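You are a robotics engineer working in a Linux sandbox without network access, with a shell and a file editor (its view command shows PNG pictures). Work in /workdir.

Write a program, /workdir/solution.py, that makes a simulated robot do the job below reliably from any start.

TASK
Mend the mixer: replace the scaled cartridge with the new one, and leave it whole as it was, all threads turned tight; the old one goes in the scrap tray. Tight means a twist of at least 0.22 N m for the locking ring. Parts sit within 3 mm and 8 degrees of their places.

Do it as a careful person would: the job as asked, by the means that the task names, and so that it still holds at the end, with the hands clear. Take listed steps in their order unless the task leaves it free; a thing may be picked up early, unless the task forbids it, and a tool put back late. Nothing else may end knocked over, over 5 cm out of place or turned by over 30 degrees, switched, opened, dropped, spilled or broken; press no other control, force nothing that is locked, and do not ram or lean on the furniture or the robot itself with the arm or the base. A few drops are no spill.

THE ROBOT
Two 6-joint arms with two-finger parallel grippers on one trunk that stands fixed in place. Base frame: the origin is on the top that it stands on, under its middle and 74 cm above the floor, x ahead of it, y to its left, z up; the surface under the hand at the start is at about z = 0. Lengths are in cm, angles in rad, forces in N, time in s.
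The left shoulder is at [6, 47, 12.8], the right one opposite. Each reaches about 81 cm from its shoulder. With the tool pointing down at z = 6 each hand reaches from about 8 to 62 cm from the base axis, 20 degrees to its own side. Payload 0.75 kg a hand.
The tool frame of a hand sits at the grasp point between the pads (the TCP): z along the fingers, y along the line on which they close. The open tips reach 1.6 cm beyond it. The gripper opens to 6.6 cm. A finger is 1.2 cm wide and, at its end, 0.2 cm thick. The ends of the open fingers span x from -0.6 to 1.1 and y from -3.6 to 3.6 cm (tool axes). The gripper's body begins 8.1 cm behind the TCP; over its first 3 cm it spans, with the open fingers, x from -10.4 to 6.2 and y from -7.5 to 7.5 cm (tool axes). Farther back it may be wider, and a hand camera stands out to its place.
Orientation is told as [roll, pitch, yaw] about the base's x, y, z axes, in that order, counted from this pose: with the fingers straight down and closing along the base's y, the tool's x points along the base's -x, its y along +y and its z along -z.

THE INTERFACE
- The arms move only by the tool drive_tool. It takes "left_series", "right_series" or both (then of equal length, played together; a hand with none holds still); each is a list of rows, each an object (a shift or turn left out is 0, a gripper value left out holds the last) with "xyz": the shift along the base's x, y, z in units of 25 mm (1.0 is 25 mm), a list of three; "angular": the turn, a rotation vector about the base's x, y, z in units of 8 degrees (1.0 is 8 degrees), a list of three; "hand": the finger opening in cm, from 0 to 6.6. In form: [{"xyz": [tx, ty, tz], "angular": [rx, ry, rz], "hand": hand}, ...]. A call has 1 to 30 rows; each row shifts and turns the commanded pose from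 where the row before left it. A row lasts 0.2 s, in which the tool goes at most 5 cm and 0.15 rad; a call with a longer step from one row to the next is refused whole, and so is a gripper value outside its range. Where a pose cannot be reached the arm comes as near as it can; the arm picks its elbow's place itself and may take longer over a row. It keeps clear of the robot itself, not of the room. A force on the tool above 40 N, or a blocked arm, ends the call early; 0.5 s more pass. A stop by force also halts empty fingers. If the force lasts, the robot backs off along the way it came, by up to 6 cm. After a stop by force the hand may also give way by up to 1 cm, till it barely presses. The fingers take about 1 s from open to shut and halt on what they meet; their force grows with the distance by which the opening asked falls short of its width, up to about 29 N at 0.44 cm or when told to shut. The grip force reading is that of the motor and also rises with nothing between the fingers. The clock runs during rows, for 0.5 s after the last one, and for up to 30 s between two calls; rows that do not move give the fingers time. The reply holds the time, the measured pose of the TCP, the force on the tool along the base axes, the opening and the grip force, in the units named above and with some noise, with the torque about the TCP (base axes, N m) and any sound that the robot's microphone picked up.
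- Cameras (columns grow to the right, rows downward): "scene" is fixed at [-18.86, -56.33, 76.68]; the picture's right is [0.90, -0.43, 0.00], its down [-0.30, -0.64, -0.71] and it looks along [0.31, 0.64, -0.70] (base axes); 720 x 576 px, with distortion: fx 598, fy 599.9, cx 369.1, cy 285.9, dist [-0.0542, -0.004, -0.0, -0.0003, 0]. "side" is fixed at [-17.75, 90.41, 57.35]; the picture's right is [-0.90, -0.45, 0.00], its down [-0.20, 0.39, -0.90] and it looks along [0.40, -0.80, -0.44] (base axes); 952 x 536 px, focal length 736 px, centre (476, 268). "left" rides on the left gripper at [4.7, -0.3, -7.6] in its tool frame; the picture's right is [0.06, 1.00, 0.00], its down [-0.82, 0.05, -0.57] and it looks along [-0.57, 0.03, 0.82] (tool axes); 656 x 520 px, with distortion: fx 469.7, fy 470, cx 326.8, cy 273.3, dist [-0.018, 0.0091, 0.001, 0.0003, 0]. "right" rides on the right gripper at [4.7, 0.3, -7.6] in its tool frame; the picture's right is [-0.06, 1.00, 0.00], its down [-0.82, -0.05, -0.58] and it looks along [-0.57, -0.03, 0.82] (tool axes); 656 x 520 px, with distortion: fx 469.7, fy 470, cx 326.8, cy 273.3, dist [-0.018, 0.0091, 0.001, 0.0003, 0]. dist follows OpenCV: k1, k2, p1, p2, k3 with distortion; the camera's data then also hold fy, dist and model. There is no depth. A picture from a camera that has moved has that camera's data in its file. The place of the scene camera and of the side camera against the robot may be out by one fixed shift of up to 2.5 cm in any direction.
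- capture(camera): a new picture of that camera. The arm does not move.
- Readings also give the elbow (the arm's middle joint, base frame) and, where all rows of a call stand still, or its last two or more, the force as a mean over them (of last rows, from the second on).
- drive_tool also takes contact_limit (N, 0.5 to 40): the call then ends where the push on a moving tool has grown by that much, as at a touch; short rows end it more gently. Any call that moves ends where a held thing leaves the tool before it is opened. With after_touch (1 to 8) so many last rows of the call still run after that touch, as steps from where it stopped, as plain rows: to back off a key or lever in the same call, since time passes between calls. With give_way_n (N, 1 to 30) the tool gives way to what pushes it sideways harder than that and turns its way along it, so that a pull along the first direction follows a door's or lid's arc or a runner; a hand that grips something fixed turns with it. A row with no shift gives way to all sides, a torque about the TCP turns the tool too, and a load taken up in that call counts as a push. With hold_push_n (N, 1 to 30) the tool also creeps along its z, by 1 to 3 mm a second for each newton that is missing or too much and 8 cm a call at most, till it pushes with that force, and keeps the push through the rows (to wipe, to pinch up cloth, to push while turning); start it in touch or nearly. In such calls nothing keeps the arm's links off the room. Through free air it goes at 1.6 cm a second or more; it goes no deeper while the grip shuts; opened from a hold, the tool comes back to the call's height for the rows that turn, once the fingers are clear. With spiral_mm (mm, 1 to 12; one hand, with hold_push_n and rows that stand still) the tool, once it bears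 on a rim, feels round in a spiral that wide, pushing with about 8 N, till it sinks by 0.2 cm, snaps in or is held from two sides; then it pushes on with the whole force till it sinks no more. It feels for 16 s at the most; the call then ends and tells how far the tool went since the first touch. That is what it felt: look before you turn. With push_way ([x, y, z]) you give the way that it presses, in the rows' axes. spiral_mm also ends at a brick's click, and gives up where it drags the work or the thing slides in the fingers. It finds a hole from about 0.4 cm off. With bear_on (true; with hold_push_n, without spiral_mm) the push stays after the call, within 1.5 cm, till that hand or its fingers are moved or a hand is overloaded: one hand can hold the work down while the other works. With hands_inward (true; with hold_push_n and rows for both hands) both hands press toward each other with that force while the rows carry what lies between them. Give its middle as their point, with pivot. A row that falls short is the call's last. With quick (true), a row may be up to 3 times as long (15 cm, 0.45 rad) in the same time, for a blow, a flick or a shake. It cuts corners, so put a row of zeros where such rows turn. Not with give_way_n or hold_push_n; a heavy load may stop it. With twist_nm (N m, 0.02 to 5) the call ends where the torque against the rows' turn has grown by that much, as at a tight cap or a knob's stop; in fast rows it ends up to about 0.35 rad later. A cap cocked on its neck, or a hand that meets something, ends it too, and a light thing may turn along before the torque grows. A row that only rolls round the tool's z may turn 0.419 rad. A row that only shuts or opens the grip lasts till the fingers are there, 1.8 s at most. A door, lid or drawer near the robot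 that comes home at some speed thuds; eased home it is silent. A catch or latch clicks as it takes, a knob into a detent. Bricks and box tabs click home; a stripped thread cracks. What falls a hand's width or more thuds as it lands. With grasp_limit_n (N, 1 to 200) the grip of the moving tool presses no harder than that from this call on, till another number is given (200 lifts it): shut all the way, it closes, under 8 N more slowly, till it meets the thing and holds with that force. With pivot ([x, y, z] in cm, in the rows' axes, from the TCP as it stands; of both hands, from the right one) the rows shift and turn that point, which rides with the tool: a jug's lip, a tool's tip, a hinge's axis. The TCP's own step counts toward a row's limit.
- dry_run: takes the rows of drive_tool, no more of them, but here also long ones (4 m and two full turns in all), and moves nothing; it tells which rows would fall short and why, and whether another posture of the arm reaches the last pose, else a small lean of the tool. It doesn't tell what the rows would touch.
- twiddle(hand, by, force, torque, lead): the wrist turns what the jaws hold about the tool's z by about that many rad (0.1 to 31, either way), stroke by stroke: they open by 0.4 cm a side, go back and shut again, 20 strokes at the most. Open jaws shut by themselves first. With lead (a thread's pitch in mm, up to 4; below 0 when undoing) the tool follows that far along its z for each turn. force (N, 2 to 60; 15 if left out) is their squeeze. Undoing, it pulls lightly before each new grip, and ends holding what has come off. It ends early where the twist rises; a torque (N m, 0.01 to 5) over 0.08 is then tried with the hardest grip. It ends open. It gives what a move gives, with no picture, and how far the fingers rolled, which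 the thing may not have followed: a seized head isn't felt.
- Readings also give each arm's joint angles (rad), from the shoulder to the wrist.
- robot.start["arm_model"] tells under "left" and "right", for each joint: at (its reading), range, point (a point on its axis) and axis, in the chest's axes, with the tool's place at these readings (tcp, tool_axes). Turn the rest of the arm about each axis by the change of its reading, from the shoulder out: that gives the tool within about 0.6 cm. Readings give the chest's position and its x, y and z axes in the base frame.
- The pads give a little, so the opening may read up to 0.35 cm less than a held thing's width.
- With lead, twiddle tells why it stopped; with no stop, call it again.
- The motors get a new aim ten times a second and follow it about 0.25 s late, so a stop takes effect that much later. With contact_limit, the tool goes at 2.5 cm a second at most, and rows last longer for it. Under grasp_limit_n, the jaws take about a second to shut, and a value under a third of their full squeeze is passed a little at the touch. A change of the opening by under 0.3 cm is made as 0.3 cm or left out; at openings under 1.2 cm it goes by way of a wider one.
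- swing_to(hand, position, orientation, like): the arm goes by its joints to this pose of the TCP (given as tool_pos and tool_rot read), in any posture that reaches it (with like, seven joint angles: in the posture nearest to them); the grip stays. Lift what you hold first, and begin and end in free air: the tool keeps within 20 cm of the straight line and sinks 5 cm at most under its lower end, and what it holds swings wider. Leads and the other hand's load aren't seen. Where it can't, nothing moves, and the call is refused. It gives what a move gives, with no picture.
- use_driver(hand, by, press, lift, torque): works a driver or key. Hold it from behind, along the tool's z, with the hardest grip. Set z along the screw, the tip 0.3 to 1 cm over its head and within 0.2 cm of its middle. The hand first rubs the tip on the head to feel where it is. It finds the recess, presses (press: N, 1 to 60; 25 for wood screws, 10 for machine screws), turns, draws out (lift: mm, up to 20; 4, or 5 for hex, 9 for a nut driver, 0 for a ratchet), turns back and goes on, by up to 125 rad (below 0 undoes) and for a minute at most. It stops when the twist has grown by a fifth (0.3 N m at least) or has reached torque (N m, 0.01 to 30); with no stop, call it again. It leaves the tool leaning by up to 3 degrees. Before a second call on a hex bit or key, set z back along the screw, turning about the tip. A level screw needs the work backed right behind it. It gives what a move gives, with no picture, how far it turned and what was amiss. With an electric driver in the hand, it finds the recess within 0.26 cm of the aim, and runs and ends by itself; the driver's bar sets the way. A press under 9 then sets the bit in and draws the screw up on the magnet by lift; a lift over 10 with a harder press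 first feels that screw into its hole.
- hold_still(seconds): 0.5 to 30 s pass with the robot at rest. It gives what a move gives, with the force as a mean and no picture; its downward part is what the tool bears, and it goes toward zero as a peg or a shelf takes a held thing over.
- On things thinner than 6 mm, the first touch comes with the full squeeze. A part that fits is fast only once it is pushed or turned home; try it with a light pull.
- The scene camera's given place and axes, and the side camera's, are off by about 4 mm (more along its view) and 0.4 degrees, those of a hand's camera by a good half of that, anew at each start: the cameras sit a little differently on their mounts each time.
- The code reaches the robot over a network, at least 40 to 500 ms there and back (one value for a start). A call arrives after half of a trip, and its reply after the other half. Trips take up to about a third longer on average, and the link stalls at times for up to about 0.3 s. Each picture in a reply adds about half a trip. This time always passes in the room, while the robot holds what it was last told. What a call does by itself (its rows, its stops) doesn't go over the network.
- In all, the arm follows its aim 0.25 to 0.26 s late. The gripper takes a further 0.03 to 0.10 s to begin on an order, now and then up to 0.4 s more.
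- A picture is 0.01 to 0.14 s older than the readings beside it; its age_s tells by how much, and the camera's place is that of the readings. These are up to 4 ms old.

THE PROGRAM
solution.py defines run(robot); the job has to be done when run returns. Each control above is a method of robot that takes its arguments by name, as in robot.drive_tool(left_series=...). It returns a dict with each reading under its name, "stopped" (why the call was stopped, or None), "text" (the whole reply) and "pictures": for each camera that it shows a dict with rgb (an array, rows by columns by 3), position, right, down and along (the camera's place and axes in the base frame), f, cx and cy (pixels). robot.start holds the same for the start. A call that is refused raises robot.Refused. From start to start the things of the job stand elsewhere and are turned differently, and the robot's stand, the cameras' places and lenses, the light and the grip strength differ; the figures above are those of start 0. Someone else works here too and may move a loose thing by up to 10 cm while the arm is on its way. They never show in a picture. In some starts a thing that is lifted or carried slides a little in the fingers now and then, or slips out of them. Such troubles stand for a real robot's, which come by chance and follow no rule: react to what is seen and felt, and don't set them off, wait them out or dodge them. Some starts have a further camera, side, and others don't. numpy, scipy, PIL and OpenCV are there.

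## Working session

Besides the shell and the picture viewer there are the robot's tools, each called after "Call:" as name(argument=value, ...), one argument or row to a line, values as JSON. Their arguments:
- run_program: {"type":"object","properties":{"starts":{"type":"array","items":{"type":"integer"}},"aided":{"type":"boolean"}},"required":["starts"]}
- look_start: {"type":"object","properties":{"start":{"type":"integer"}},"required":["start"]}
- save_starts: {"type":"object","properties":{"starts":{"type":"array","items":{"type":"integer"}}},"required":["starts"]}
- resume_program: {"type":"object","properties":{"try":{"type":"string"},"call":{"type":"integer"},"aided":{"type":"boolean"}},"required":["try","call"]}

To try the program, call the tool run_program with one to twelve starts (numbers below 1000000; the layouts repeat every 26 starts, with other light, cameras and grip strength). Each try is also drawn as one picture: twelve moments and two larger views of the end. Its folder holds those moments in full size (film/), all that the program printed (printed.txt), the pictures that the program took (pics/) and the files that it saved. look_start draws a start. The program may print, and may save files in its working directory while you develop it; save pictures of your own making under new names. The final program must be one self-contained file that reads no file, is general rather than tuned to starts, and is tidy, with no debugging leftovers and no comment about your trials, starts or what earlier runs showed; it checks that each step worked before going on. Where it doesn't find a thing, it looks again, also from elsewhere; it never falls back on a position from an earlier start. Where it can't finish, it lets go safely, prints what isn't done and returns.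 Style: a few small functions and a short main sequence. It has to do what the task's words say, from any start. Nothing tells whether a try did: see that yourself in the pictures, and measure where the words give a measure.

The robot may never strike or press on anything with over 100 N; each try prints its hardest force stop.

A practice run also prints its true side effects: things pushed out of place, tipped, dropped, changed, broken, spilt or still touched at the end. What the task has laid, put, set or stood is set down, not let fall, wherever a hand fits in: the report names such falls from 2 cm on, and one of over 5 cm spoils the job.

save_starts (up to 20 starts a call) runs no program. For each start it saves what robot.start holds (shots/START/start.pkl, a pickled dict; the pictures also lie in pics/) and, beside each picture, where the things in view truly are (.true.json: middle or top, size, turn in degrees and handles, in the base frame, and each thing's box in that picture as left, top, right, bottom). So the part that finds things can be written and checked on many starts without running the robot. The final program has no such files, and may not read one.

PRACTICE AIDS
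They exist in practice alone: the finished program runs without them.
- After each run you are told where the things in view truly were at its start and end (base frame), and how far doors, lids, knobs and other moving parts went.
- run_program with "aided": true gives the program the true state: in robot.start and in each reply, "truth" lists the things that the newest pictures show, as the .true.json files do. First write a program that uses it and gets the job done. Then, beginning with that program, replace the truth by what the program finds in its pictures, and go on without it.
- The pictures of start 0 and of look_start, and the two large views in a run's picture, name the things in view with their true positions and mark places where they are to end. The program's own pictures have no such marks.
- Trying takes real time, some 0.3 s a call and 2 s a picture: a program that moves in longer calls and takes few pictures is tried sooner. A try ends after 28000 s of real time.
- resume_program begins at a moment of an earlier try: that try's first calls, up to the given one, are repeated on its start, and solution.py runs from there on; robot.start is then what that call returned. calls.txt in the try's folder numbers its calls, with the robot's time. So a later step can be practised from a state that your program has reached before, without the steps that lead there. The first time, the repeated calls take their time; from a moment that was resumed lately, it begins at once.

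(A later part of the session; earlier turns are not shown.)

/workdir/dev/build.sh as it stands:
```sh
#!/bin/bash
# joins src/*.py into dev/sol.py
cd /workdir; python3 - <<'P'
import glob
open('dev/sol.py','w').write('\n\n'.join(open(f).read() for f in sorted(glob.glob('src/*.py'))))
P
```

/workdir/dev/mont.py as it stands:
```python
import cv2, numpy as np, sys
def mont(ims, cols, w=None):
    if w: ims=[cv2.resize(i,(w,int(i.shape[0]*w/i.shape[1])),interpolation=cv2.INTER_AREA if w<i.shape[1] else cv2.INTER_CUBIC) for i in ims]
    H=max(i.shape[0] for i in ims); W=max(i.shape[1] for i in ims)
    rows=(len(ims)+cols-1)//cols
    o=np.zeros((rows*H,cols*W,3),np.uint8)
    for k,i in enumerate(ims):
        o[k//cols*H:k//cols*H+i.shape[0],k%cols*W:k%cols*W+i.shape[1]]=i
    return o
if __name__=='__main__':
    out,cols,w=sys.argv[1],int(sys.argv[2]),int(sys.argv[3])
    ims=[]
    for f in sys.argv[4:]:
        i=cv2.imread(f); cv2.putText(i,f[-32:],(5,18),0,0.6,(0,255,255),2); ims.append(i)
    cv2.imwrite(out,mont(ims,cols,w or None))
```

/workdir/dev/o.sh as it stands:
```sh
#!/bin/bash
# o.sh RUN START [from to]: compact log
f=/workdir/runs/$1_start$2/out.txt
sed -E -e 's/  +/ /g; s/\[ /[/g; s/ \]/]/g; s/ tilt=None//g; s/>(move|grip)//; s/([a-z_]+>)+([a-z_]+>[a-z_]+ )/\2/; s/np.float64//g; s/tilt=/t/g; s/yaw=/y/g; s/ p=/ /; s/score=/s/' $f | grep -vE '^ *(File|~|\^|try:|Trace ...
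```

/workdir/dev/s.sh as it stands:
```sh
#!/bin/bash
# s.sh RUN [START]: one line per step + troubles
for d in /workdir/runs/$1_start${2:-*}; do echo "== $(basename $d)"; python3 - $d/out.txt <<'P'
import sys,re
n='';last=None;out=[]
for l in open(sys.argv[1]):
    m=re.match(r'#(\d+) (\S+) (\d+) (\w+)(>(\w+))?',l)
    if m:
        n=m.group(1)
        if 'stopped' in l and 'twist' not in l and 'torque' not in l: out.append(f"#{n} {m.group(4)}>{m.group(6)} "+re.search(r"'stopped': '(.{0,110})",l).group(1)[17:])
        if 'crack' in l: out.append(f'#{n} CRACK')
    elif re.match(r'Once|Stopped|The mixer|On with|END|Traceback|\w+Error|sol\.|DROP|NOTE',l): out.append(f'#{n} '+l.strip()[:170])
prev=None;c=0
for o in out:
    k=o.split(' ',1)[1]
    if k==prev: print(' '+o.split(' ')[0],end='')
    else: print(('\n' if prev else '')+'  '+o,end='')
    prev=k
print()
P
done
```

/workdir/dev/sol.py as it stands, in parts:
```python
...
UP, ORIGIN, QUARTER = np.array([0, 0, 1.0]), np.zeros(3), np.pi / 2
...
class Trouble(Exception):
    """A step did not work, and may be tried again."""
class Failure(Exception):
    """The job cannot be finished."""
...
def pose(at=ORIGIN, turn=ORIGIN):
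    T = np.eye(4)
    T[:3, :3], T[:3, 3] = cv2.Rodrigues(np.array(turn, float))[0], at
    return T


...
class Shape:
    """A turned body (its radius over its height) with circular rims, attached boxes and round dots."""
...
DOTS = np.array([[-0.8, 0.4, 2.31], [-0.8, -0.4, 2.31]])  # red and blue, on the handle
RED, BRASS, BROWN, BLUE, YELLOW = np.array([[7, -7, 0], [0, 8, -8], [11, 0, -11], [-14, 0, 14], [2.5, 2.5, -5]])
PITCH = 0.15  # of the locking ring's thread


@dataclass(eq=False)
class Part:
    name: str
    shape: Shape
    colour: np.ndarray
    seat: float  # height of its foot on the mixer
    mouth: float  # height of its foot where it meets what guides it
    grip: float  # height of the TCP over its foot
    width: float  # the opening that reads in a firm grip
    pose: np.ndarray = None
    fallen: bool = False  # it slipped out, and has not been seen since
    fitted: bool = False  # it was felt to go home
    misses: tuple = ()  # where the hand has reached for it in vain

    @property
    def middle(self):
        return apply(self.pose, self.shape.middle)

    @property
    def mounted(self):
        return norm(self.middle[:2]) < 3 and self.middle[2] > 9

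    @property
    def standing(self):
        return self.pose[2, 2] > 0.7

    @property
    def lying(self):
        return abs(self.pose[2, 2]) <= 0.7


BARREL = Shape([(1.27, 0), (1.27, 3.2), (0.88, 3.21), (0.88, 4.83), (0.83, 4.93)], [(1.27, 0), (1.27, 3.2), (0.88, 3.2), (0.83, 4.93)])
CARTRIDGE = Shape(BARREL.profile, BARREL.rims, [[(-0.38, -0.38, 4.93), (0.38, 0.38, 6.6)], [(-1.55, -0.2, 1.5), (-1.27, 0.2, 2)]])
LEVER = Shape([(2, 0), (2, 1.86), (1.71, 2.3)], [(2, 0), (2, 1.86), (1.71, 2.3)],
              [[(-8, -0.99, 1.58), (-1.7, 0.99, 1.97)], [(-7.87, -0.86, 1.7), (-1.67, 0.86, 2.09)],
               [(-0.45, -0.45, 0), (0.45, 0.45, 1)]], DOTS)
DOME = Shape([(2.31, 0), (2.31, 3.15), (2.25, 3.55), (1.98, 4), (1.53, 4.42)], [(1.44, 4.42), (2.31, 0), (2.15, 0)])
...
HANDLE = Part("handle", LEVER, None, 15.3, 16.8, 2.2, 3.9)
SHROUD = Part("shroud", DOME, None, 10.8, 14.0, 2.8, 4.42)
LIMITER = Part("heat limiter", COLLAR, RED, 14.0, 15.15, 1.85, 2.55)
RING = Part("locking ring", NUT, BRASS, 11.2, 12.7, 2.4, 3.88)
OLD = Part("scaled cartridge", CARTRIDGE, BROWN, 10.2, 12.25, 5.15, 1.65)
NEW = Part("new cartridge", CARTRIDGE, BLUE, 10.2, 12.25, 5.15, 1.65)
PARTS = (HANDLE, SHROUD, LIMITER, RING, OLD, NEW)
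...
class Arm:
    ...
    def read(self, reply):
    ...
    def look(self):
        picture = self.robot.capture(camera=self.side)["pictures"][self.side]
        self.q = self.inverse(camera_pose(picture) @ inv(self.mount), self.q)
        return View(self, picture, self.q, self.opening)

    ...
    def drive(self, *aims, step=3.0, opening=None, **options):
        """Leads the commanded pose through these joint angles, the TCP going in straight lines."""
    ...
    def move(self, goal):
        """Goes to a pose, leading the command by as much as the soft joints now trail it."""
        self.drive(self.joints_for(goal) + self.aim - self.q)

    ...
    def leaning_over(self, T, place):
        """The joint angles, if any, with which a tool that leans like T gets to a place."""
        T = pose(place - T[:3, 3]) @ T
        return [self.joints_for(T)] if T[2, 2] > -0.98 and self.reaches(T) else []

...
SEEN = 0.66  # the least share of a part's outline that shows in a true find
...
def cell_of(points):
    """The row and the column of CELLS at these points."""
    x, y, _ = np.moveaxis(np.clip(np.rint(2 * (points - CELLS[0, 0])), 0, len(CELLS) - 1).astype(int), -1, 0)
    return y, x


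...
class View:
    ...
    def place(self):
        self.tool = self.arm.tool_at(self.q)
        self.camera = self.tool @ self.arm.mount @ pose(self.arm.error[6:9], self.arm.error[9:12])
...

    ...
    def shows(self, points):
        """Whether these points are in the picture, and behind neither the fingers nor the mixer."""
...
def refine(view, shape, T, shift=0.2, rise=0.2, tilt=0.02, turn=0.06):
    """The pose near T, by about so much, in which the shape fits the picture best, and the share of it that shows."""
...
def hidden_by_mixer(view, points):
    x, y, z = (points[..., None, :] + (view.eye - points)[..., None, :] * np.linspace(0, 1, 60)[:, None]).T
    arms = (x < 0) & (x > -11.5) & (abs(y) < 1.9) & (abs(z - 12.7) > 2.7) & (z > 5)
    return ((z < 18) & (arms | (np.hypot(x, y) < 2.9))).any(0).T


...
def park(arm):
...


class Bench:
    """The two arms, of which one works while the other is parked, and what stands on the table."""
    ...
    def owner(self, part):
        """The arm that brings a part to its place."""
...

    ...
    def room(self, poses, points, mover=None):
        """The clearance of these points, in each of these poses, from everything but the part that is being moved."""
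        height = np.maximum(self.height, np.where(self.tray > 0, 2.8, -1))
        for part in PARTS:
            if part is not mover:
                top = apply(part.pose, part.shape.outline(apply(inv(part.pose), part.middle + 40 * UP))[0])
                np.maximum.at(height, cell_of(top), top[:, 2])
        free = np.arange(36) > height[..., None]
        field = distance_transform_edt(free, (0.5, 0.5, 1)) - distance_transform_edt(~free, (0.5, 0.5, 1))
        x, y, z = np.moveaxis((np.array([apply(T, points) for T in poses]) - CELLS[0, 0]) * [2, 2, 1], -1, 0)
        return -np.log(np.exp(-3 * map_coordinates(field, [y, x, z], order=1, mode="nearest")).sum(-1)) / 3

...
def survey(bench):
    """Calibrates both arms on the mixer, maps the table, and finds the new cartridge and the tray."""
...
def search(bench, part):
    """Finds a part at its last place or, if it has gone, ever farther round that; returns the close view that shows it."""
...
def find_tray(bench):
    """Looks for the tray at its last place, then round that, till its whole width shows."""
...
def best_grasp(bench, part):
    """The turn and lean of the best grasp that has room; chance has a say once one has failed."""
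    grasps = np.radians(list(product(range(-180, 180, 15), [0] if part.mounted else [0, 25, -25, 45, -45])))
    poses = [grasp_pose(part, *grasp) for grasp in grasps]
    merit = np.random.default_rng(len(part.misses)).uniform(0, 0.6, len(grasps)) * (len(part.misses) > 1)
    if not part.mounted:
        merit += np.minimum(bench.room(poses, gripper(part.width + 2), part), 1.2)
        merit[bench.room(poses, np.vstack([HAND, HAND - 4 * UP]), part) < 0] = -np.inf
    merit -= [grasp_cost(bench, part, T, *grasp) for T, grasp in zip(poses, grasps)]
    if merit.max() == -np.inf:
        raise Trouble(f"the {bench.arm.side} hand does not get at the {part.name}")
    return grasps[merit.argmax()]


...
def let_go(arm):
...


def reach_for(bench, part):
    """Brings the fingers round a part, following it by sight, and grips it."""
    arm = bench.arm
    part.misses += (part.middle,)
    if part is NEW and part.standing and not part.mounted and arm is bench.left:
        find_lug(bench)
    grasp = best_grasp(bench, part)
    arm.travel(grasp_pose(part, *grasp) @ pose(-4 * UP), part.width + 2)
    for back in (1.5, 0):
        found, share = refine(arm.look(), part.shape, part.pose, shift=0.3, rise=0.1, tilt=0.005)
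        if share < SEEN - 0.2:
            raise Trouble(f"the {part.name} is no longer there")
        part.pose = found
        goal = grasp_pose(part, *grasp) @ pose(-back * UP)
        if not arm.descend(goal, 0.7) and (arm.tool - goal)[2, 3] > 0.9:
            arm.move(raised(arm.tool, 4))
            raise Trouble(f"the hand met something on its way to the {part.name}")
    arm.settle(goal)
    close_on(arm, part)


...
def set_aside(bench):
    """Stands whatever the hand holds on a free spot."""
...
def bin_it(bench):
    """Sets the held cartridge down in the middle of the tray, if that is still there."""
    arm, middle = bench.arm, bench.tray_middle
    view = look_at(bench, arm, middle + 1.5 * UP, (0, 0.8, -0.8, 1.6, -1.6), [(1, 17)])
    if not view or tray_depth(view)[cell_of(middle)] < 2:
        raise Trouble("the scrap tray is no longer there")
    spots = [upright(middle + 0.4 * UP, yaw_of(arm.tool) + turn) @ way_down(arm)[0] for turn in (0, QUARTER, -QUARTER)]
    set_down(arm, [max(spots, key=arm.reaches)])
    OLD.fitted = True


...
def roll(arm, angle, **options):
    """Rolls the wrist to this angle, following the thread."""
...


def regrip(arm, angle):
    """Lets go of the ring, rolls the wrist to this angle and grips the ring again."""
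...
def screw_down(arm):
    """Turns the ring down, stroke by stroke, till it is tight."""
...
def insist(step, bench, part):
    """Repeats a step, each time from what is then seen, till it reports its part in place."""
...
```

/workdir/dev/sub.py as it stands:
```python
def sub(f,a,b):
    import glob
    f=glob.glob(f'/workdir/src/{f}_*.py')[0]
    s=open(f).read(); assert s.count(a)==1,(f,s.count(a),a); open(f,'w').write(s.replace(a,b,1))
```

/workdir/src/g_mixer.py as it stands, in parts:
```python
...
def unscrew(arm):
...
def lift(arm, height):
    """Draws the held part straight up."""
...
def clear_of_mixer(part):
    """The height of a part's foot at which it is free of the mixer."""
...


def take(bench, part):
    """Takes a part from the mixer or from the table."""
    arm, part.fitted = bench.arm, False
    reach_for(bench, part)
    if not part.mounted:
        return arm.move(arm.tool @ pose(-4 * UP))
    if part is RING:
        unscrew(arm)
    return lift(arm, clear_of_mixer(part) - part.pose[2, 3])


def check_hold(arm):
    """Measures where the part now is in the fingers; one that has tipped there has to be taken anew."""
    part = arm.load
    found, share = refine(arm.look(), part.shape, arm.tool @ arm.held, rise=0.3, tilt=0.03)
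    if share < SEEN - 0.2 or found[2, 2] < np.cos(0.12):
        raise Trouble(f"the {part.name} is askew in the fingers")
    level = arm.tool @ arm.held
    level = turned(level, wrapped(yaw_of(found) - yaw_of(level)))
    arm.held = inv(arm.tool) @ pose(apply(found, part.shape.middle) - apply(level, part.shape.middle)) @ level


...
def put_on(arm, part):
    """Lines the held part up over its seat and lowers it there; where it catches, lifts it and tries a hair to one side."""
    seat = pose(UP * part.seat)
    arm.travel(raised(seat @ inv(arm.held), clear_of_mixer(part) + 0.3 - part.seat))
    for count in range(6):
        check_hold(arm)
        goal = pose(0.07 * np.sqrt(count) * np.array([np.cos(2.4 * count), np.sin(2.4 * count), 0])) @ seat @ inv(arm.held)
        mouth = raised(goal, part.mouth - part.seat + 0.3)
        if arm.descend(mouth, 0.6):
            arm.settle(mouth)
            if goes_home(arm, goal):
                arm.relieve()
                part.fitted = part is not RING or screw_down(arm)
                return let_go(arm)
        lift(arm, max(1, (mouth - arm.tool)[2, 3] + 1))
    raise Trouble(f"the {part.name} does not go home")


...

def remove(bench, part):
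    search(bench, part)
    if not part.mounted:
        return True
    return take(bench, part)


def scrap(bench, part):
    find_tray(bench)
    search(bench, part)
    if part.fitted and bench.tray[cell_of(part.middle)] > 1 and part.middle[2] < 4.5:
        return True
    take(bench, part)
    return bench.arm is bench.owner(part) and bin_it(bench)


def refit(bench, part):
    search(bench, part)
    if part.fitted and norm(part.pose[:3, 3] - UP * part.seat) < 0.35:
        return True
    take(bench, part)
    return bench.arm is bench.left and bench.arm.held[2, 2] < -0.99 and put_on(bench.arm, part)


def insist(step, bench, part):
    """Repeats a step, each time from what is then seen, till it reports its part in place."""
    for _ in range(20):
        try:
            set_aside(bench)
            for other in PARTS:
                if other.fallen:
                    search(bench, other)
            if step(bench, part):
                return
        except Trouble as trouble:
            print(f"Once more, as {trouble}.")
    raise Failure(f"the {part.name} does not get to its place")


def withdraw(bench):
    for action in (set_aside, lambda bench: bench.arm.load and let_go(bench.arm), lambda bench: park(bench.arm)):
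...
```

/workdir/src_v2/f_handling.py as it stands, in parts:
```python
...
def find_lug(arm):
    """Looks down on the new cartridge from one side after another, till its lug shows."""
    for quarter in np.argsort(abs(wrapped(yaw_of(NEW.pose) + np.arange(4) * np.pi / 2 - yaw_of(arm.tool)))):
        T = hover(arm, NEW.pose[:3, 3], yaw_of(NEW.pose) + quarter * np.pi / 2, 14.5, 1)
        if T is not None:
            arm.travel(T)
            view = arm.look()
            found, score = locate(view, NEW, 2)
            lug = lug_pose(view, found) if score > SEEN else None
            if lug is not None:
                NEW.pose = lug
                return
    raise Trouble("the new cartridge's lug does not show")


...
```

```bash
cd /workdir; dev/s.sh 029; W=220 dev/o.sh 029 18 395 440 | grep -v ">push\|>steer"
```

```text
== 029_start16
  #596 The mixer is mended.
  #597 END real 570 calls 597
== 029_start18
  #347 Once more, as the new cartridge is no longer there. #355 #363 #371 #379 #387 #395 #403 #411 #419 #427 #435 #443 #451 #459 #467 #475 #483 #491 #499
  #499 Stopped, as the new cartridge does not get to its place. Not done: refit the new cartridge, refit the locking ring, refit the heat limiter, refit the shroud, refit the ha
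  #500 END real 667 calls 500
== 029_start4
  #464 Once more, as the heat limiter is no longer there.
  #626 The mixer is mended.
  #627 END real 587 calls 627
== 029_start6
  #639 The mixer is mended.
  #640 END real 582 calls 640
== 029_start8
  #631 The mixer is mended.
  #632 END real 590 calls 632
== 029_start9
  #603 The mixer is mended.
  #604 END real 561 calls 604
#395 VIEW 79 take>reach_for 
 refine v79 [-10.88 -3.85 -0.03] y86.4 t[-0.2 0.] up=1.0 s0.00
Once more, as the new cartridge is no longer there.
#396 l 672 look_from>travel [-12.24 -1.72 20.39] t[0.2 1.] y-46 F=[1.8 7.4 -3.2] Tz=-0.11 w=6.58 
#397 VIEW 80 look_at>look_from 
 locate rtridge v80 [-10.85 -3.84 -0.02] y85.5 t[-0.2 0.1] up=1.0 s0.94
#398 l 676 look_from>travel [-11.02 -2.5 20.99] t[-0.2 -0.1] y-77 F=[0. 7.8 -3.1] Tz=0.09 w=6.58 
#399 VIEW 81 look_at>look_from 
 locate rtridge v81 [-10.85 -3.81 -0.04] y89.8 t[-0.3 -0.] up=1.0 s0.82
 lug None
#400 l 682 look_from>travel [-11.85 -3.94 21.07] t[0.1 -0.1] y-5 F=[1.2 7.7 -3.9] Tz=-0.11 w=6.58 
#401 VIEW 82 look_at>look_from 
 locate rtridge v82 [-10.85 -3.83 -0.01] y85.7 t[-0.1 -0.] up=1.0 s0.93
 lug 85.67223995741314
 best_grasp [-3.14 0.]
#402 l 689 reach_for>travel [-10.5 -4.56 9.6] t[-0.1 -0.5] y-94 F=[-0.1 -0.6 2.4] Tz=0.11 w=3.68 
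#403 VIEW 83 take>reach_for 
 refine v83 [-10.85 -3.83 -0.01] y85.7 t[-0.1 -0.] up=1.0 s0.00
Once more, as the new cartridge is no longer there.
#404 l 694 look_from>travel [-12.22 -1.68 20.3] t[0.3 0.7] y-46 F=[1.2 7.5 -3.3] Tz=-0.06 w=6.58 
#405 VIEW 84 look_at>look_from 
 locate rtridge v84 [-10.82 -3.85 -0.03] y85.4 t[-0.2 0.1] up=1.0 s0.92
#406 l 698 look_from>travel [-11.02 -2.73 21.07] t[-0.4 -0.] y-77 F=[-0.1 6.8 -2.6] Tz=0.1 w=6.58 
#407 VIEW 85 look_at>look_from 
 locate rtridge v85 [-10.87 -3.74 -0.02] y168.0 t[-0.2 0.2] up=1.0 s0.75
 lug None
#408 l 703 look_from>travel [-11.71 -3.45 21.18] t[0.2 -0.] y-5 F=[1.4 7.9 -3.1] Tz=-0.06 w=6.58 
#409 VIEW 86 look_at>look_from 
 locate rtridge v86 [-10.87 -3.86 0.02] y86.5 t[-0.3 -0.] up=1.0 s0.92
 lug 86.53753862408
 best_grasp [-3.14 0.]
#410 l 710 reach_for>travel [-11.01 -4.95 9.1] t[-0.1 -0.8] y-93 F=[0.6 -0.3 2.7] Tz=0.08 w=3.68 
#411 VIEW 87 take>reach_for 
 refine v87 [-10.87 -3.86 0.02] y86.5 t[-0.3 -0.] up=1.0 s0.00
Once more, as the new cartridge is no longer there.
#412 l 715 look_from>travel [-12.06 -1.51 20.81] t[0.1 0.8] y-46 F=[1.4 8.1 -2.6] Tz=-0.12 w=6.58 
#413 VIEW 88 look_at>look_from 
 locate rtridge v88 [-10.84 -3.84 -0.02] y85.9 t[-0.1 0.1] up=1.0 s0.94
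#414 l 719 look_from>travel [-10.97 -2.73 20.88] t[-0. 0.3] y-76 F=[0. 6.9 -4.3] Tz=0.1 w=6.58 
#415 VIEW 89 look_at>look_from 
 locate rtridge v89 [-10.87 -3.8 -0.07] y96.1 t[-0.2 -0.] up=1.0 s0.81
 lug None
#416 l 724 look_from>travel [-11.72 -3.64 21.04] t[0.2 -0.2] y-4 F=[1.5 8.7 -3.1] Tz=-0.1 w=6.58 
#417 VIEW 90 look_at>look_from 
 locate rtridge v90 [-10.86 -3.82 -0.03] y87.5 t[-0.2 0.] up=1.0 s0.92
 lug 87.46854531679229
 best_grasp [-3.14 0.]
#418 l 732 reach_for>travel [-10.81 -4.59 9.36] t[-0. -0.8] y-92 F=[1.1 -0.5 3.7] Tz=-0.05 w=3.68 
#419 VIEW 91 take>reach_for 
 refine v91 [-10.86 -3.82 -0.03] y87.5 t[-0.2 0.] up=1.0 s0.00
Once more, as the new cartridge is no longer there.
#420 l 736 look_from>travel [-12.12 -1.72 20.61] t[-0.1 0.9] y-45 F=[1.6 7.3 -4.5] Tz=-0.08 w=6.58 
#421 VIEW 92 look_at>look_from 
 locate rtridge v92 [-10.84 -3.84 -0.02] y86.2 t[-0.1 0.1] up=1.0 s0.93
#422 l 740 look_from>travel [-11.08 -2.5 20.96] t[-0.1 0.2] y-76 F=[0.6 7.5 -4.] Tz=0.13 w=6.58 
#423 VIEW 93 look_at>look_from 
 locate rtridge v93 [-10.83 -3.82 -0.03] y164.4 t[-0.2 0.1] up=1.0 s0.78
 lug None
#424 l 746 look_from>travel [-11.72 -3.68 21.14] t[0.1 -0.3] y-4 F=[1.6 7.9 -2.7] Tz=-0.07 w=6.58 
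#425 VIEW 94 look_at>look_from 
 locate rtridge v94 [-10.86 -3.85 -0.05] y165.9 t[-0.1 -0.1] up=1.0 s0.92
 lug 75.92233800682739
 best_grasp [-2.88 0.]
#426 l 754 reach_for>travel [-10.71 -4.87 9.22] t[0. -0.6] y-89 F=[0. -0.6 2.6] Tz=0.03 w=3.68 
#427 VIEW 95 take>reach_for 
 refine v95 [-10.86 -3.85 -0.05] y75.9 t[-0.1 -0.1] up=1.0 s0.00
Once more, as the new cartridge is no longer there.
#428 l 758 look_from>travel [-12.39 -1.4 20.69] t[0.1 0.7] y-46 F=[2.2 7. -3.8] Tz=-0.12 w=6.58 
#429 VIEW 96 look_at>look_from 
 locate rtridge v96 [-10.82 -3.85 -0.02] y97.3 t[-0.2 -0.1] up=1.0 s0.91
#430 l 762 look_from>travel [-12.2 -0.18 20.87] t[-0.1 -0.] y-65 F=[0.4 8.4 -3.2] Tz=0.06 w=6.58 
#431 VIEW 97 look_at>look_from 
 locate rtridge v97 [-10.84 -3.84 -0.04] y172.6 t[-0.1 0.2] up=1.0 s0.91
 lug None
#432 l 769 look_from>travel [-10.04 -3.78 20.98] t[-0.1 0.4] y170 F=[0.6 7.8 -3.6] Tz=0.11 w=6.58 
#433 VIEW 98 look_at>look_from 
 locate rtridge v98 [-10.81 -3.82 -0.01] y88.7 t[0. -0.2] up=1.0 s0.84
 lug 88.67775274360937
 best_grasp [-3.14 0.]
#434 l 776 reach_for>travel [-10.23 -4.76 9.63] t[0.1 -0.8] y-92 F=[0.1 -0.9 2.7] Tz=0.06 w=3.68 
#435 VIEW 99 take>reach_for 
 refine v99 [-10.81 -3.82 -0.01] y88.7 t[0. -0.2] up=1.0 s0.00
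Once more, as the new cartridge is no longer there.
#436 l 781 look_from>travel [-12.19 -1.73 20.41] t[0. 0.6] y-45 F=[1.8 7.8 -2.] Tz=0.01 w=6.58 
#437 VIEW 100 look_at>look_from 
 locate rtridge v100 [-10.85 -3.81 -0.03] y87.1 t[-0.2 0.1] up=1.0 s0.93
#438 l 785 look_from>travel [-11. -2.83 21.08] t[-0.1 0.1] y-75 F=[0.2 7.8 -3.6] Tz=0.1 w=6.58 
#439 VIEW 101 look_at>look_from 
 locate rtridge v101 [-10.87 -3.73 -0.01] y98.2 t[-0.4 0.2] up=1.0 s0.84
 lug None
#440 l 790 look_from>travel [-11.78 -3.35 20.95] t[0. 0.2] y-3 F=[1.1 8.1 -4.] Tz=0.0 w=6.58 
```

```bash
cd /workdir; W=260 dev/o.sh 029 4 458 472 | grep -v ">push\|>steer"; cd dev; python3 v.py 029 18 3 420 78 79 82; grep -n "pose = None\|\.pose is\|pose: np" sol.py
```

```text
#458 l 715 reach_for>travel [2.76 14.85 6.07] t[0.8 0.4] y1 F=[1. -1.3 3.6] Tz=-0.06 w=4.58 
#459 VIEW 63 take>reach_for 
 refine v63 [2.94 14.79 0.14] y1.1 t[-0.3 0.1] up=1.0 s1.00
#464 VIEW 64 take>reach_for 
 refine v64 [3.07 14.81 0.16] y1.1 t[-0.3 0.] up=1.0 s0.05
Once more, as the heat limiter is no longer there.
#465 l 723 look_from>travel [1.83 16.14 14.65] t[-1.5 0.1] y-58 F=[2. -4.9 0.] Tz=0.07 w=6.58 
#466 VIEW 65 look_at>look_from 
 locate limiter v65 [2.94 14.79 0.14] y1.1 t[-0.3 0.1] up=1.0 s0.00
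#467 l 727 look_from>travel [1.35 13.86 15.4] t[1.5 0.6] y34 F=[0.9 -0.5 2.9] Tz=-0.07 w=6.58 
#468 VIEW 66 look_at>look_from 
 locate limiter v66 [2.94 14.79 0.14] y1.1 t[-0.3 0.1] up=1.0 s0.00
#469 l 735 look_from>travel [2.45 14.6 22.73] t[-3.2 0.4] y-160 F=[-2.7 2.2 -4.4] Tz=0.1 w=6.58 
#470 l 737 look_from>travel [2.78 14.72 24.38] t[-2.6 1.4] y152 F=[-2.6 0.2 -3.5] Tz=0.12 w=6.58 
#471 VIEW 67 look_round>look_from 
#472 l 740 look_from>travel [3.08 14.8 24.98] t[-0.7 -0.6] y-148 F=[1.2 -1.6 -1.6] Tz=-0.05 w=6.58 
180:    pose: np.ndarray = None
```

View /workdir/out/a.png

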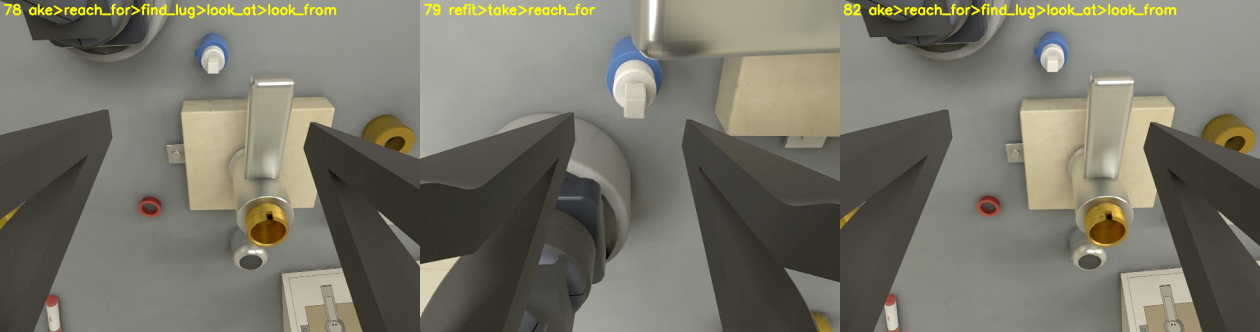

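```bash
cd /workdir/dev; cat > /tmp/e.py <<'E'
from sub import sub
sub('d','''    arms = (x < 0) & (x > -11.5) & (abs(y) < 1.9) & (abs(z - 12.7) > 2.7) & (z > 5)
    return ((z < 18) & (arms | (np.hypot(x, y) < 2.9))).any(0).T
''','''    spout, lever = (x > -11.5) & (z > 5) & (z < 10), (x > -8.6) & (z > 15.4) & HANDLE.mounted
    return ((z < 18) & ((spout | lever) & (x < 0) & (abs(y) < 1.9) | (np.hypot(x, y) < 2.9))).any(0).T
''')
sub('b','''    @property
    def middle(self):''','''    def __post_init__(self):
        self.pose = pose(UP * self.seat) if self.pose is None else self.pose

    @property
    def middle(self):''')
sub('e','''    for part in PARTS:
        part.pose = pose(UP * part.seat)
''','')
sub('f','''        found, share = refine(arm.look(), part.shape, part.pose, shift=0.3, rise=0.1, tilt=0.005)
        if share < SEEN - 0.2:
            raise Trouble(f"the {part.name} is no longer there")
        part.pose = found
''','''        view = arm.look()
        found, share = refine(view, part.shape, part.pose, shift=0.3, rise=0.1, tilt=0.005)
        if share > SEEN - 0.2:
            part.pose = found
        elif part.mounted or view.shows(part.middle[None]).all():
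            raise Trouble(f"the {part.name} is no longer there")
''')
sub('f','''uniform(0, 0.6, len(grasps)) * (len(part.misses) > 1)''','''uniform(0, 0.5, len(grasps)) * (len(part.misses) - 1)''')
E
python3 -c "
import sys; sys.path.insert(0,'/workdir/dev'); exec(open('/tmp/e.py').read())"; ./build.sh; python3 -c "import sol"
```

```text
(no output)
```

```bash
cd /workdir; cat > dev/tight.py <<'E'
import hook, sol, numpy as np
from sol import *
def breakaway(arm,tag):
    regrip(arm,-1.5); tz=[]; q=[]
    for i in range(14):
        arm.drive(arm.aim+[0,0,0,0,0,0.012]); tz.append(arm.twist); q.append(np.degrees(arm.q[5]))
    roll(arm,0); a=arm.twist; roll(arm,2.5)
    print('NOTE',tag,'tz',np.array(tz),'free',a,arm.twist); print('NOTE q',np.round(np.array(q)-q[0],1))
def f(r):
    b=Bench(r); survey(b)
    for p in (HANDLE,SHROUD,LIMITER): insist(remove,b,p)
    set_aside(b); search(b,RING); reach_for(b,RING); arm=b.left
    breakaway(arm,'as found')
    for i in range(3):
        print('NOTE tight',screw_down(arm)); breakaway(arm,'mine')
    let_go(arm)
def go(robot): hook.go(robot,f)
E
cat > solution.py <<'E'
import sys; sys.path.insert(0,'/workdir/dev')
import tight
def run(robot): tight.go(robot)
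E
python3 - <<'E'
import glob,re
for f in sorted(glob.glob('/workdir/runs/02[3-9]_start*/out.txt')):
    run=[];pk=[];g=[]
    for l in open(f):
        m=re.search(r'Tz=([-0-9.]+)',l)
        if not m: continue
        if 'screw_down>roll' in l: run.append(float(m.group(1)))
        if 'tighten' in l: pk.append(float(m.group(1)))
    if run: print(f.split('/')[-2],'run',run[0],'med',sorted(run)[len(run)//2],'n',len(run),'tighten',pk)
E
```

```text
023_start0 run 0.16 med 0.15 n 15 tighten [0.21, 0.58, -0.23]
023_start13 run 0.12 med 0.13 n 15 tighten [0.19, 0.59, -0.18]
023_start5 run 0.15 med 0.14 n 15 tighten [0.25, 0.48, -0.3]
023_start7 run 0.13 med 0.12 n 15 tighten [0.2, 0.49, -0.25]
024_start1 run 0.15 med 0.13 n 15 tighten [0.15, 0.56, -0.36]
024_start11 run 0.15 med 0.15 n 15 tighten [0.21, 0.6, -0.31]
024_start16 run 0.16 med 0.15 n 15 tighten [-0.04, 0.31, 0.41, 0.54, -0.39]
024_start18 run 0.18 med 0.16 n 15 tighten [0.32, 0.59, -0.25]
024_start2 run 0.11 med 0.12 n 15 tighten [0.1, 0.54, -0.3]
025_start10 run 0.15 med 0.12 n 15 tighten [0.01, 0.63, -0.31]
025_start6 run 0.15 med 0.15 n 15 tighten [0.15, 0.53, -0.32]
025_start8 run 0.15 med 0.14 n 15 tighten [0.21, 0.59, -0.35]
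025_start9 run 0.17 med 0.14 n 15 tighten [-0.02, 0.65, -0.27]
026_start12 run 0.18 med 0.14 n 15 tighten [0.11, 0.59, -0.22]
026_start14 run 0.13 med 0.13 n 15 tighten [0.01, 0.47, -0.31]
026_start15 run 0.16 med 0.14 n 15 tighten [-0.01, 0.58, -0.29]
026_start17 run 0.12 med 0.13 n 15 tighten [-0.05, 0.63, -0.5]
026_start19 run 0.13 med 0.14 n 15 tighten [0.24, 0.54, -0.32]
029_start16 run 0.18 med 0.13 n 15 tighten [0.21, 0.56, -0.25]
029_start4 run 0.09 med 0.12 n 15 tighten [0.05, 0.42, 0.6, -0.41]
029_start6 run 0.13 med 0.13 n 15 tighten [0.27, 0.35, 0.37, 0.38, 0.4, 0.45, 0.51, -0.34]
029_start8 run 0.16 med 0.12 n 15 tighten [0.3, 0.65, -0.22]
029_start9 run 0.16 med 0.16 n 15 tighten [0.02, 0.68, -0.23]
```

Call:
run_program(
  starts=[10,11],
  aided=true,
)

```text
start 10: the program ran to its end; ended at 409 s after 296 calls; force stops 0; side effects: none; picture: runs/030_start10/film.png
truly, at the start (base frame, cm): new cartridge middle [8.8, -7.7, 3.3], turned -23.0 degrees; mixer shroud middle [16.0, 7.0, 13.0], turned -90.0 degrees; mixer handle middle [13.0, 7.0, 16.5], turned -90.0 degrees; scrap top [20.0, -28.0, 0.4], turned -94.0 degrees; scrap tray middle [20.0, -28.0, 1.4], turned -94.0 degrees; mixer leaflet middle [32.4, 43.0, 13.3], turned -108.0 degrees; marker pen middle [49.0, -26.0, 0.9], turned -15.0 degrees
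truly, at the end (base frame, cm): new cartridge middle [8.8, -7.7, 3.3], turned -23.0 degrees; heat limiter middle [29.6, 2.6, 0.5], turned -91.0 degrees; locking ring middle [16.0, 7.0, 12.7], turned 113.0 degrees; mixer shroud middle [8.3, 19.0, 2.2], turned 180.0 degrees; mixer handle middle [28.9, 13.7, 1.2], turned -136.0 degrees; scaled cartridge middle [15.8, 7.0, 13.5], turned -90.0 degrees; scrap top [20.0, -28.0, 0.4], turned -94.0 degrees; scrap tray middle [20.0, -28.0, 1.4], turned -94.0 degrees; mixer leaflet middle [32.4, 43.0, 13.3], turned -108.0 degrees; marker pen middle [49.0, -26.0, 0.9], turned -15.0 degrees; notebook middle [47.0, -41.0, 0.7], turned -82.0 degrees

start 11: the program ran to its end; ended at 439 s after 296 calls; force stops 0; side effects: none; picture: runs/030_start11/film.png
truly, at the start (base frame, cm): new cartridge middle [8.6, -4.1, 3.3], turned -19.0 degrees; mixer shroud middle [16.0, 12.0, 13.0], turned -90.0 degrees; mixer handle middle [13.0, 12.0, 16.5], turned -90.0 degrees; scrap top [14.3, -13.7, 0.4], turned 3.0 degrees; mixer leaflet middle [36.8, 30.1, 13.3], turned -82.0 degrees; notebook middle [47.0, -36.0, 0.7], turned -82.0 degrees
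truly, at the end (base frame, cm): new cartridge middle [8.6, -4.1, 3.3], turned -19.0 degrees; heat limiter middle [1.2, 16.5, 0.5], turned -135.0 degrees; locking ring middle [16.0, 12.0, 12.7], turned 114.0 degrees; mixer shroud middle [20.8, -0.1, 2.2], turned -180.0 degrees; mixer handle middle [14.1, 27.7, 1.2], turned -135.0 degrees; scaled cartridge middle [15.8, 12.0, 13.5], turned -90.0 degrees; scrap top [14.3, -13.7, 0.4], turned 3.0 degrees; mixer leaflet middle [36.8, 30.1, 13.3], turned -82.0 degrees; scrap tray middle [14.3, -13.7, 1.4], turned 3.0 degrees; notebook middle [47.0, -36.0, 0.7], turned -82.0 degrees
```

```bash
cd /workdir; grep -h NOTE runs/030*/out.txt; W=200 dev/o.sh 030 10 | grep -A8 "tighten" | head -70
```

```text
NOTE as found tz [-0.09 -0.24 -0.25 -0.25 -0.25 -0.22 -0.23 -0.25 -0.2  -0.19 -0.22 -0.2  -0.19 -0.19] free -0.13 -0.19
NOTE q [0.  0.2 1.1 1.8 2.7 3.1 3.9 4.8 4.9 5.6 6.3 7.2 7.9 8.6]
NOTE tight True
NOTE mine tz [-0.23 -0.54 -0.53 -0.56 -0.53 -0.51 -0.54 -0.51 -0.54 -0.5  -0.55 -0.49 -0.5  -0.48] free -0.12 -0.18
NOTE q [0.  0.4 1.  1.7 2.3 3.  4.1 4.7 5.2 6.1 6.5 7.6 8.1 8.6]
NOTE tight True
NOTE mine tz [-0.42 -0.59 -0.63 -0.6  -0.6  -0.53 -0.55 -0.46 -0.54 -0.52 -0.51 -0.46 -0.48 -0.46] free -0.07 -0.17
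NOTE q [0.  0.2 0.8 1.7 2.5 2.8 3.7 5.  5.2 6.1 7.1 7.6 8.2 8.9]
NOTE tight True
NOTE mine tz [-0.38 -0.56 -0.58 -0.67 -0.61 -0.63 -0.64 -0.57 -0.55 -0.53 -0.58 -0.57 -0.52 -0.5 ] free -0.12 -0.15
NOTE q [0.  0.3 0.7 1.  2.1 2.8 3.4 4.3 4.8 5.8 6.7 7.2 7.9 8.6]
NOTE as found tz [-0.26 -0.28 -0.17 -0.22 -0.24 -0.23 -0.19 -0.17 -0.19 -0.18 -0.18 -0.15 -0.14 -0.16] free -0.15 -0.12
NOTE q [0.  0.3 1.2 1.9 2.4 3.2 3.9 5.  5.5 6.  6.8 7.5 8.5 8.9]
NOTE tight True
NOTE mine tz [-0.19 -0.38 -0.56 -0.5  -0.48 -0.45 -0.44 -0.43 -0.44 -0.41 -0.42 -0.42 -0.44 -0.39] free -0.17 -0.17
NOTE q [ 0.  -0.   0.5  1.4  2.   3.   3.5  3.9  5.1  5.7  6.2  6.7  7.6  8.3]
NOTE tight True
NOTE mine tz [-0.06 -0.39 -0.47 -0.45 -0.5  -0.36 -0.57 -0.47 -0.48 -0.47 -0.48 -0.45 -0.46 -0.43] free -0.14 -0.17
NOTE q [0.  0.2 0.6 1.5 2.5 2.6 3.1 4.5 4.8 5.7 6.5 7.3 7.7 8.7]
NOTE tight True
NOTE mine tz [-0.12 -0.56 -0.54 -0.56 -0.53 -0.51 -0.52 -0.51 -0.49 -0.48 -0.5  -0.46 -0.45 -0.42] free -0.14 -0.18
NOTE q [0.  0.1 0.8 1.5 2.3 3.1 3.4 4.4 5.1 5.4 6.3 7.1 7.5 8.5]
#202 l 293 screw_down>tighten [0.2 -0.03 13.38] t[0.1 -0.4] y-150 F=[0.2 -1.1 2.3] Tz=0.18 w=3.87 foot=[0.19 -0.18 11.25] 
#203 l 293 screw_down>tighten [0.2 -0.03 13.39] t[-0.1 -0.4] y-150 F=[-0.8 4.9 -0.8] Tz=0.57 w=3.87 foot=[0.19 -0.18 11.25] 
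#204 l 294 screw_down>tighten [0.2 -0.03 13.39] t[-0.1 -0.4] y-150 F=[0.8 -1. 2.] Tz=-0.22 w=3.87 foot=[0.19 -0.18 11.25] 
NOTE tight True
#205 l 295 regrip [0.23 -0.05 13.38] t[0.2 -0.5] y-150 F=[0.3 0.5 -0.1] Tz=-0.07 w=5.38 
#206 l 296 regrip>roll [0.13 -0.1 13.36] t[-0. -0.6] y-161 F=[0.3 -3.5 0.4] Tz=0.06 w=5.38 
#207 l 297 steer>push [0.13 -0.09 13.36] t[-0. -0.6] y-161 F=[1.5 -5.6 0.6] Tz=0.06 w=5.38 
#208 l 298 steer>push [0.11 -0.03 13.31] t[-0.1 -0.5] y-161 F=[2.2 -6.8 1.6] Tz=-0.04 w=5.38 
#209 l 299 steer>push [0.04 0.09 13.28] t[-0.2 -0.1] y-161 F=[2.3 -3.9 -1.5] Tz=-0.07 w=5.38 
#210 l 300 steer>push [-0.01 0.25 13.37] t[-0.3 0.4] y-161 F=[0.4 1.3 -4.] Tz=-0.05 w=5.38 
#211 l 301 regrip>close_on [0.1 -0.08 13.6] t[0. -0.5] y-161 F=[2.1 -1.2 -2.8] Tz=-0.09 w=3.9 
--
#237 l 336 screw_down>tighten [0.1 -0.03 13.67] t[1.3 -1.8] y-126 F=[1.6 -0.7 2.] Tz=-0.05 w=3.87 foot=[0.2 -0.22 11.39] 
#238 l 337 screw_down>tighten [0.1 -0.03 13.68] t[1.3 -1.8] y-126 F=[-0.1 1. -0.1] Tz=0.55 w=3.87 foot=[0.2 -0.22 11.4] 
#239 l 338 screw_down>tighten [0.09 -0.02 13.68] t[1.5 -1.7] y-126 F=[1.4 -1. 1.5] Tz=-0.35 w=3.87 foot=[0.2 -0.21 11.4] 
NOTE tight True
#240 l 339 regrip [0.12 -0.08 13.67] t[1.6 -2.] y-125 F=[1.1 -1.9 -0.1] Tz=-0.1 w=5.38 
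#241 l 341 regrip>roll [-0.09 -0.08 13.67] t[0.6 -2.1] y-161 F=[-1.5 2.1 -0.4] Tz=0.08 w=5.38 
#242 l 342 settle>steer [0.02 0.15 13.8] t[-0.1 0.1] y-161 F=[-1.9 8.4 -2.1] Tz=0.06 w=5.38 
#243 l 342 steer>push [0.03 0.13 13.78] t[-0.1 0.2] y-161 F=[-1.2 8.2 -1.8] Tz=0.01 w=5.38 
#244 l 343 steer>push [0.07 0.02 13.75] t[-0.1 0.2] y-161 F=[-2.7 8.2 -2.3] Tz=0.06 w=5.38 
#245 l 345 regrip>close_on [0.14 -0.07 13.73] t[0.1 0.1] y-161 F=[-1.8 4.7 -0.3] Tz=-0.02 w=3.9 
#246 l 346 [0.14 -0.07 13.73] t[0.1 0.1] y-161 F=[-0.8 5.6 0.7] Tz=-0.42 w=3.9 foot=[0. 0. 11.4] 
--
#271 l 380 screw_down>tighten [0.06 -0.07 13.71] t[1.2 -2.2] y-125 F=[1.3 -1.4 1.9] Tz=0.08 w=3.87 foot=[0.22 -0.15 11.5] 
#272 l 380 screw_down>tighten [0.06 -0.08 13.71] t[1.2 -2.2] y-125 F=[-0.9 -2.5 3.] Tz=0.59 w=3.87 foot=[0.22 -0.16 11.5] 
#273 l 381 screw_down>tighten [0.06 -0.08 13.71] t[1.3 -2.2] y-125 F=[1.9 0.1 0.] Tz=-0.36 w=3.87 foot=[0.23 -0.16 11.49] 
NOTE tight True
#274 l 382 regrip [0.06 -0.13 13.7] t[1.3 -2.2] y-125 F=[0.4 -1.6 1.6] Tz=-0.09 w=5.38 
#275 l 384 regrip>roll [-0.13 -0.13 13.71] t[0.5 -2.3] y-161 F=[-1.9 5.7 -0.5] Tz=0.12 w=5.38 
#276 l 385 settle>steer [-0.07 0.13 13.77] t[0. -0.3] y-161 F=[-2.8 7.6 -1.2] Tz=0.09 w=5.38 
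#277 l 386 steer>push [-0.03 0.03 13.76] t[-0. -0.2] y-161 F=[-2.9 7.6 -2.2] Tz=0.12 w=5.38 
#278 l 387 regrip>close_on [0.04 -0.14 13.73] t[-0.1 -0.3] y-161 F=[-2.5 5. -0.5] Tz=-0.03 w=3.9 
#279 l 388 [0.04 -0.14 13.73] t[0. -0.3] y-161 F=[-0.8 4.1 0.3] Tz=-0.38 w=3.9 foot=[0. -0. 11.5] 
#280 l 389 [0.04 -0.13 13.73] t[0.1 -0.2] y-161 F=[-0.8 4.5 -0.5] Tz=-0.56 w=3.9 foot=[0.01 0. 11.5] 
```

```bash
cd /workdir; cd dev; cat > /tmp/e.py <<'E'
from sub import sub
import glob
s=open('/workdir/src/g_mixer.py').read()
a=s.index('def take(bench'); b=s.index('def check_hold')
s=s[:a]+'''def take(bench, part):
    """Takes a part from the mixer or from the table."""
    arm, part.placed = bench.arm, False
    reach_for(bench, part)
    if part.mounted:
        if part is RING:
            unscrew(arm)
        lift(arm, clear_of_mixer(part) - part.pose[2, 3])
    else:
        arm.move(arm.tool @ pose(-4 * UP))


'''+s[b:]
s=s.replace('''                part.fitted = part is not RING or screw_down(arm)
                return let_go(arm)
''','''                part.placed = screw_down(arm) if part is RING else True
                let_go(arm)
                return
''')
a=s.index('def remove(bench')
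s=s[:a]+'''def remove(bench, part):
    """Tells whether the part is seen to be off the mixer; if not, takes it."""
    search(bench, part)
    if not part.mounted:
        return True
    take(bench, part)
    return False


def scrap(bench, part):
    """Tells whether the part is seen in the tray; if not, brings it there, or within reach of the arm that can."""
    find_tray(bench)
    search(bench, part)
    if part.placed and bench.tray[cell_of(part.middle)] > 1 and part.middle[2] < 4.5:
        return True
    take(bench, part)
    if bench.arm is bench.owner(part):
        bin_it(bench)
    return False


def refit(bench, part):
    """Tells whether the part is seen on its seat; if not, takes it, and fits it if it is upright in the left hand."""
    search(bench, part)
    if part.placed and norm(part.pose[:3, 3] - UP * part.seat) < 0.35:
        return True
    take(bench, part)
    if bench.arm is bench.left and bench.arm.held[2, 2] < -0.99:
        put_on(bench.arm, part)
    return False


def insist(step, bench, part):
    """Repeats a step, each time with empty hands and from what is then seen, till it finds its part in place."""
    for _ in range(20):
        try:
            set_aside(bench)
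            for other in PARTS:
                if other.fallen:
                    search(bench, other)
            if step(bench, part):
                return
        except Trouble as trouble:
            print(f"Once more, as {trouble}.")
    raise Failure(f"the {part.name} does not get to its place")


def withdraw(bench):
    """Sets down what is still held, and takes the hand clear."""
    for _ in range(4):
        try:
            set_aside(bench)
            park(bench.arm)
            return
        except (Trouble, bench.arm.robot.Refused) as trouble:
            print(f"On withdrawing, {trouble}.")


def run(robot):
    steps = [(remove, HANDLE), (remove, SHROUD), (remove, LIMITER), (remove, RING), (scrap, OLD),
             (refit, NEW), (refit, RING), (refit, LIMITER), (refit, SHROUD), (refit, HANDLE)]
    bench = Bench(robot)
    try:
        survey(bench)
        while steps:
            step, part = steps[0]
            insist(step, bench, part)
            del steps[0]
        print("The mixer is mended.")
    except (Failure, Trouble, robot.Refused) as failure:
        undone = ", ".join(f"{step.__name__} the {part.name}" for step, part in steps)
        print(f"Stopped, as {failure}. Not done: {undone}.")
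    withdraw(bench)
'''
open('/workdir/src/g_mixer.py','w').write(s)
sub('f','OLD.fitted = True','OLD.placed = True')
sub('b','fitted: bool = False  # it was felt to go home','placed: bool = False  # it was felt to go home or, as scrap, to stand in the tray')
sub('b','''RED, BRASS, BROWN, BLUE, YELLOW = np.array([[7, -7, 0], [0, 8, -8], [11, 0, -11], [-14, 0, 14], [2.5, 2.5, -5]])
PITCH = 0.15  # of the locking ring's thread
''','''PITCH = 0.15  # of the locking ring's thread

# Weights of a pixel's shares of red, green and blue, whose sum passes 1 where that colour shows.
RED, BRASS, BROWN, BLUE, YELLOW = np.array([[7, -7, 0], [0, 8, -8], [11, 0, -11], [-14, 0, 14], [2.5, 2.5, -5]])
''')
sub('b','''BARREL = Shape([(1.27, 0), (1.27, 3.2), (0.88, 3.21), (0.88, 4.83), (0.83, 4.93)], [(1.27, 0), (1.27, 3.2), (0.88, 3.2), (0.83, 4.93)])
CARTRIDGE = Shape(BARREL.profile, BARREL.rims, [[(-0.38, -0.38, 4.93), (0.38, 0.38, 6.6)], [(-1.55, -0.2, 1.5), (-1.27, 0.2, 2)]])
''','''BARREL = Shape([(1.27, 0), (1.27, 3.2), (0.88, 3.21), (0.88, 4.83), (0.83, 4.93)],
               [(1.27, 0), (1.27, 3.2), (0.88, 3.2), (0.83, 4.93)])
STEM, LUG = [(-0.38, -0.38, 4.93), (0.38, 0.38, 6.6)], [(-1.55, -0.2, 1.5), (-1.27, 0.2, 2)]
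CARTRIDGE = Shape(BARREL.profile, BARREL.rims, [STEM, LUG])
''')
sub('f',"""The joint angles""","""The joint angles""") if 0 else None
E
python3 -c "
import sys; sys.path.insert(0,'/workdir/dev'); exec(open('/tmp/e.py').read())"; ./build.sh; python3 -c "import sol"; awk 'length>120{print FILENAME":"FNR": "length": "$0}' ../src/*.py | sed 's#../src/##'
```

```text
a_geometry.py:133: 127:         """Points, so far apart, on the rims, the dots and the edges of the boxes, each with the way in which its edge runs."""
c_arm.py:15: 121:     return [dict(xyz=list(step[:3] / 2.5 / count), angular=list(np.degrees(step[3:]) / 8 / count)) for _ in range(count)]
c_arm.py:166: 130:         """Goes up, across and down to the goal, round the arm's base and the mast; a load is carried as low as the way allows."""
d_vision.py:84: 126:     """For each of these small moves from T: how strong the edges along the outline are, and what share of it they support."""
d_vision.py:139: 123:             scores = np.multiply(*match(view, edges, shape, T, np.c_[(group - group.mean(0)) @ T[:3, :3], 0 * group], 0.4))
d_vision.py:174: 126:         eye, tip = apply(inv(guess), view.eye), np.array([(-1.46, y, z) for y in np.linspace(-0.3, 0.3, 7) for z in (1.7, 2)])
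d_vision.py:195: 126:             depths.append(distance_transform_edt(cv2.fillConvexPoly(region, cv2.convexHull(cv2.findNonZero(region)), 1), 0.5))
e_bench.py:101: 123:             merit += 0.1 * spots[:, 0, 0] - 0.03 * norm(spots[:, :3, 3], axis=1) + 0.04 * np.minimum(spots[:, 0, 3] + 4, 0)
e_bench.py:132: 125:     for at, yaw in (((16, 22, 32), -90), ((16, 14, 30), -90), ((8, 16, 32), -45), ((22, 18, 32), -130), ((16, 30, 32), -90)):
f_handling.py:7: 130:     """Tool poses with room for the hand: turned so far from the arm's own bearing, so far short of a place, and about so high."""
f_handling.py:28: 124:     """The pose of a part about a place, the share of it that shows, and the view; from a second side if the first fails."""
f_handling.py:50: 123:     """Finds a part at its last place or, if it has gone, ever farther round that; returns the close view that shows it."""
f_handling.py:183: 121:     if arm.load is HANDLE and quarters == 1:  # the lever's tip stays on the table, and the hub rolls over in the fingers
f_handling.py:184: 127:         arc = [(np.sign(lean) * (8 * np.cos(angle) - 2 * angle - 7.2), 8 * np.sin(angle) + 0.3, np.sign(lean) * (angle - 0.25))
g_mixer.py:100: 125:     """Lowers the held part; a keyed one that hangs is turned a little to and fro, a clipped one is pressed till it snaps."""
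g_mixer.py:118: 124:     """Lines the held part up over its seat and lowers it there; where it catches, lifts it and tries a hair to one side."""
g_mixer.py:123: 123:         goal = pose(0.07 * np.sqrt(count) * np.array([np.cos(2.4 * count), np.sin(2.4 * count), 0])) @ seat @ inv(arm.held)
```

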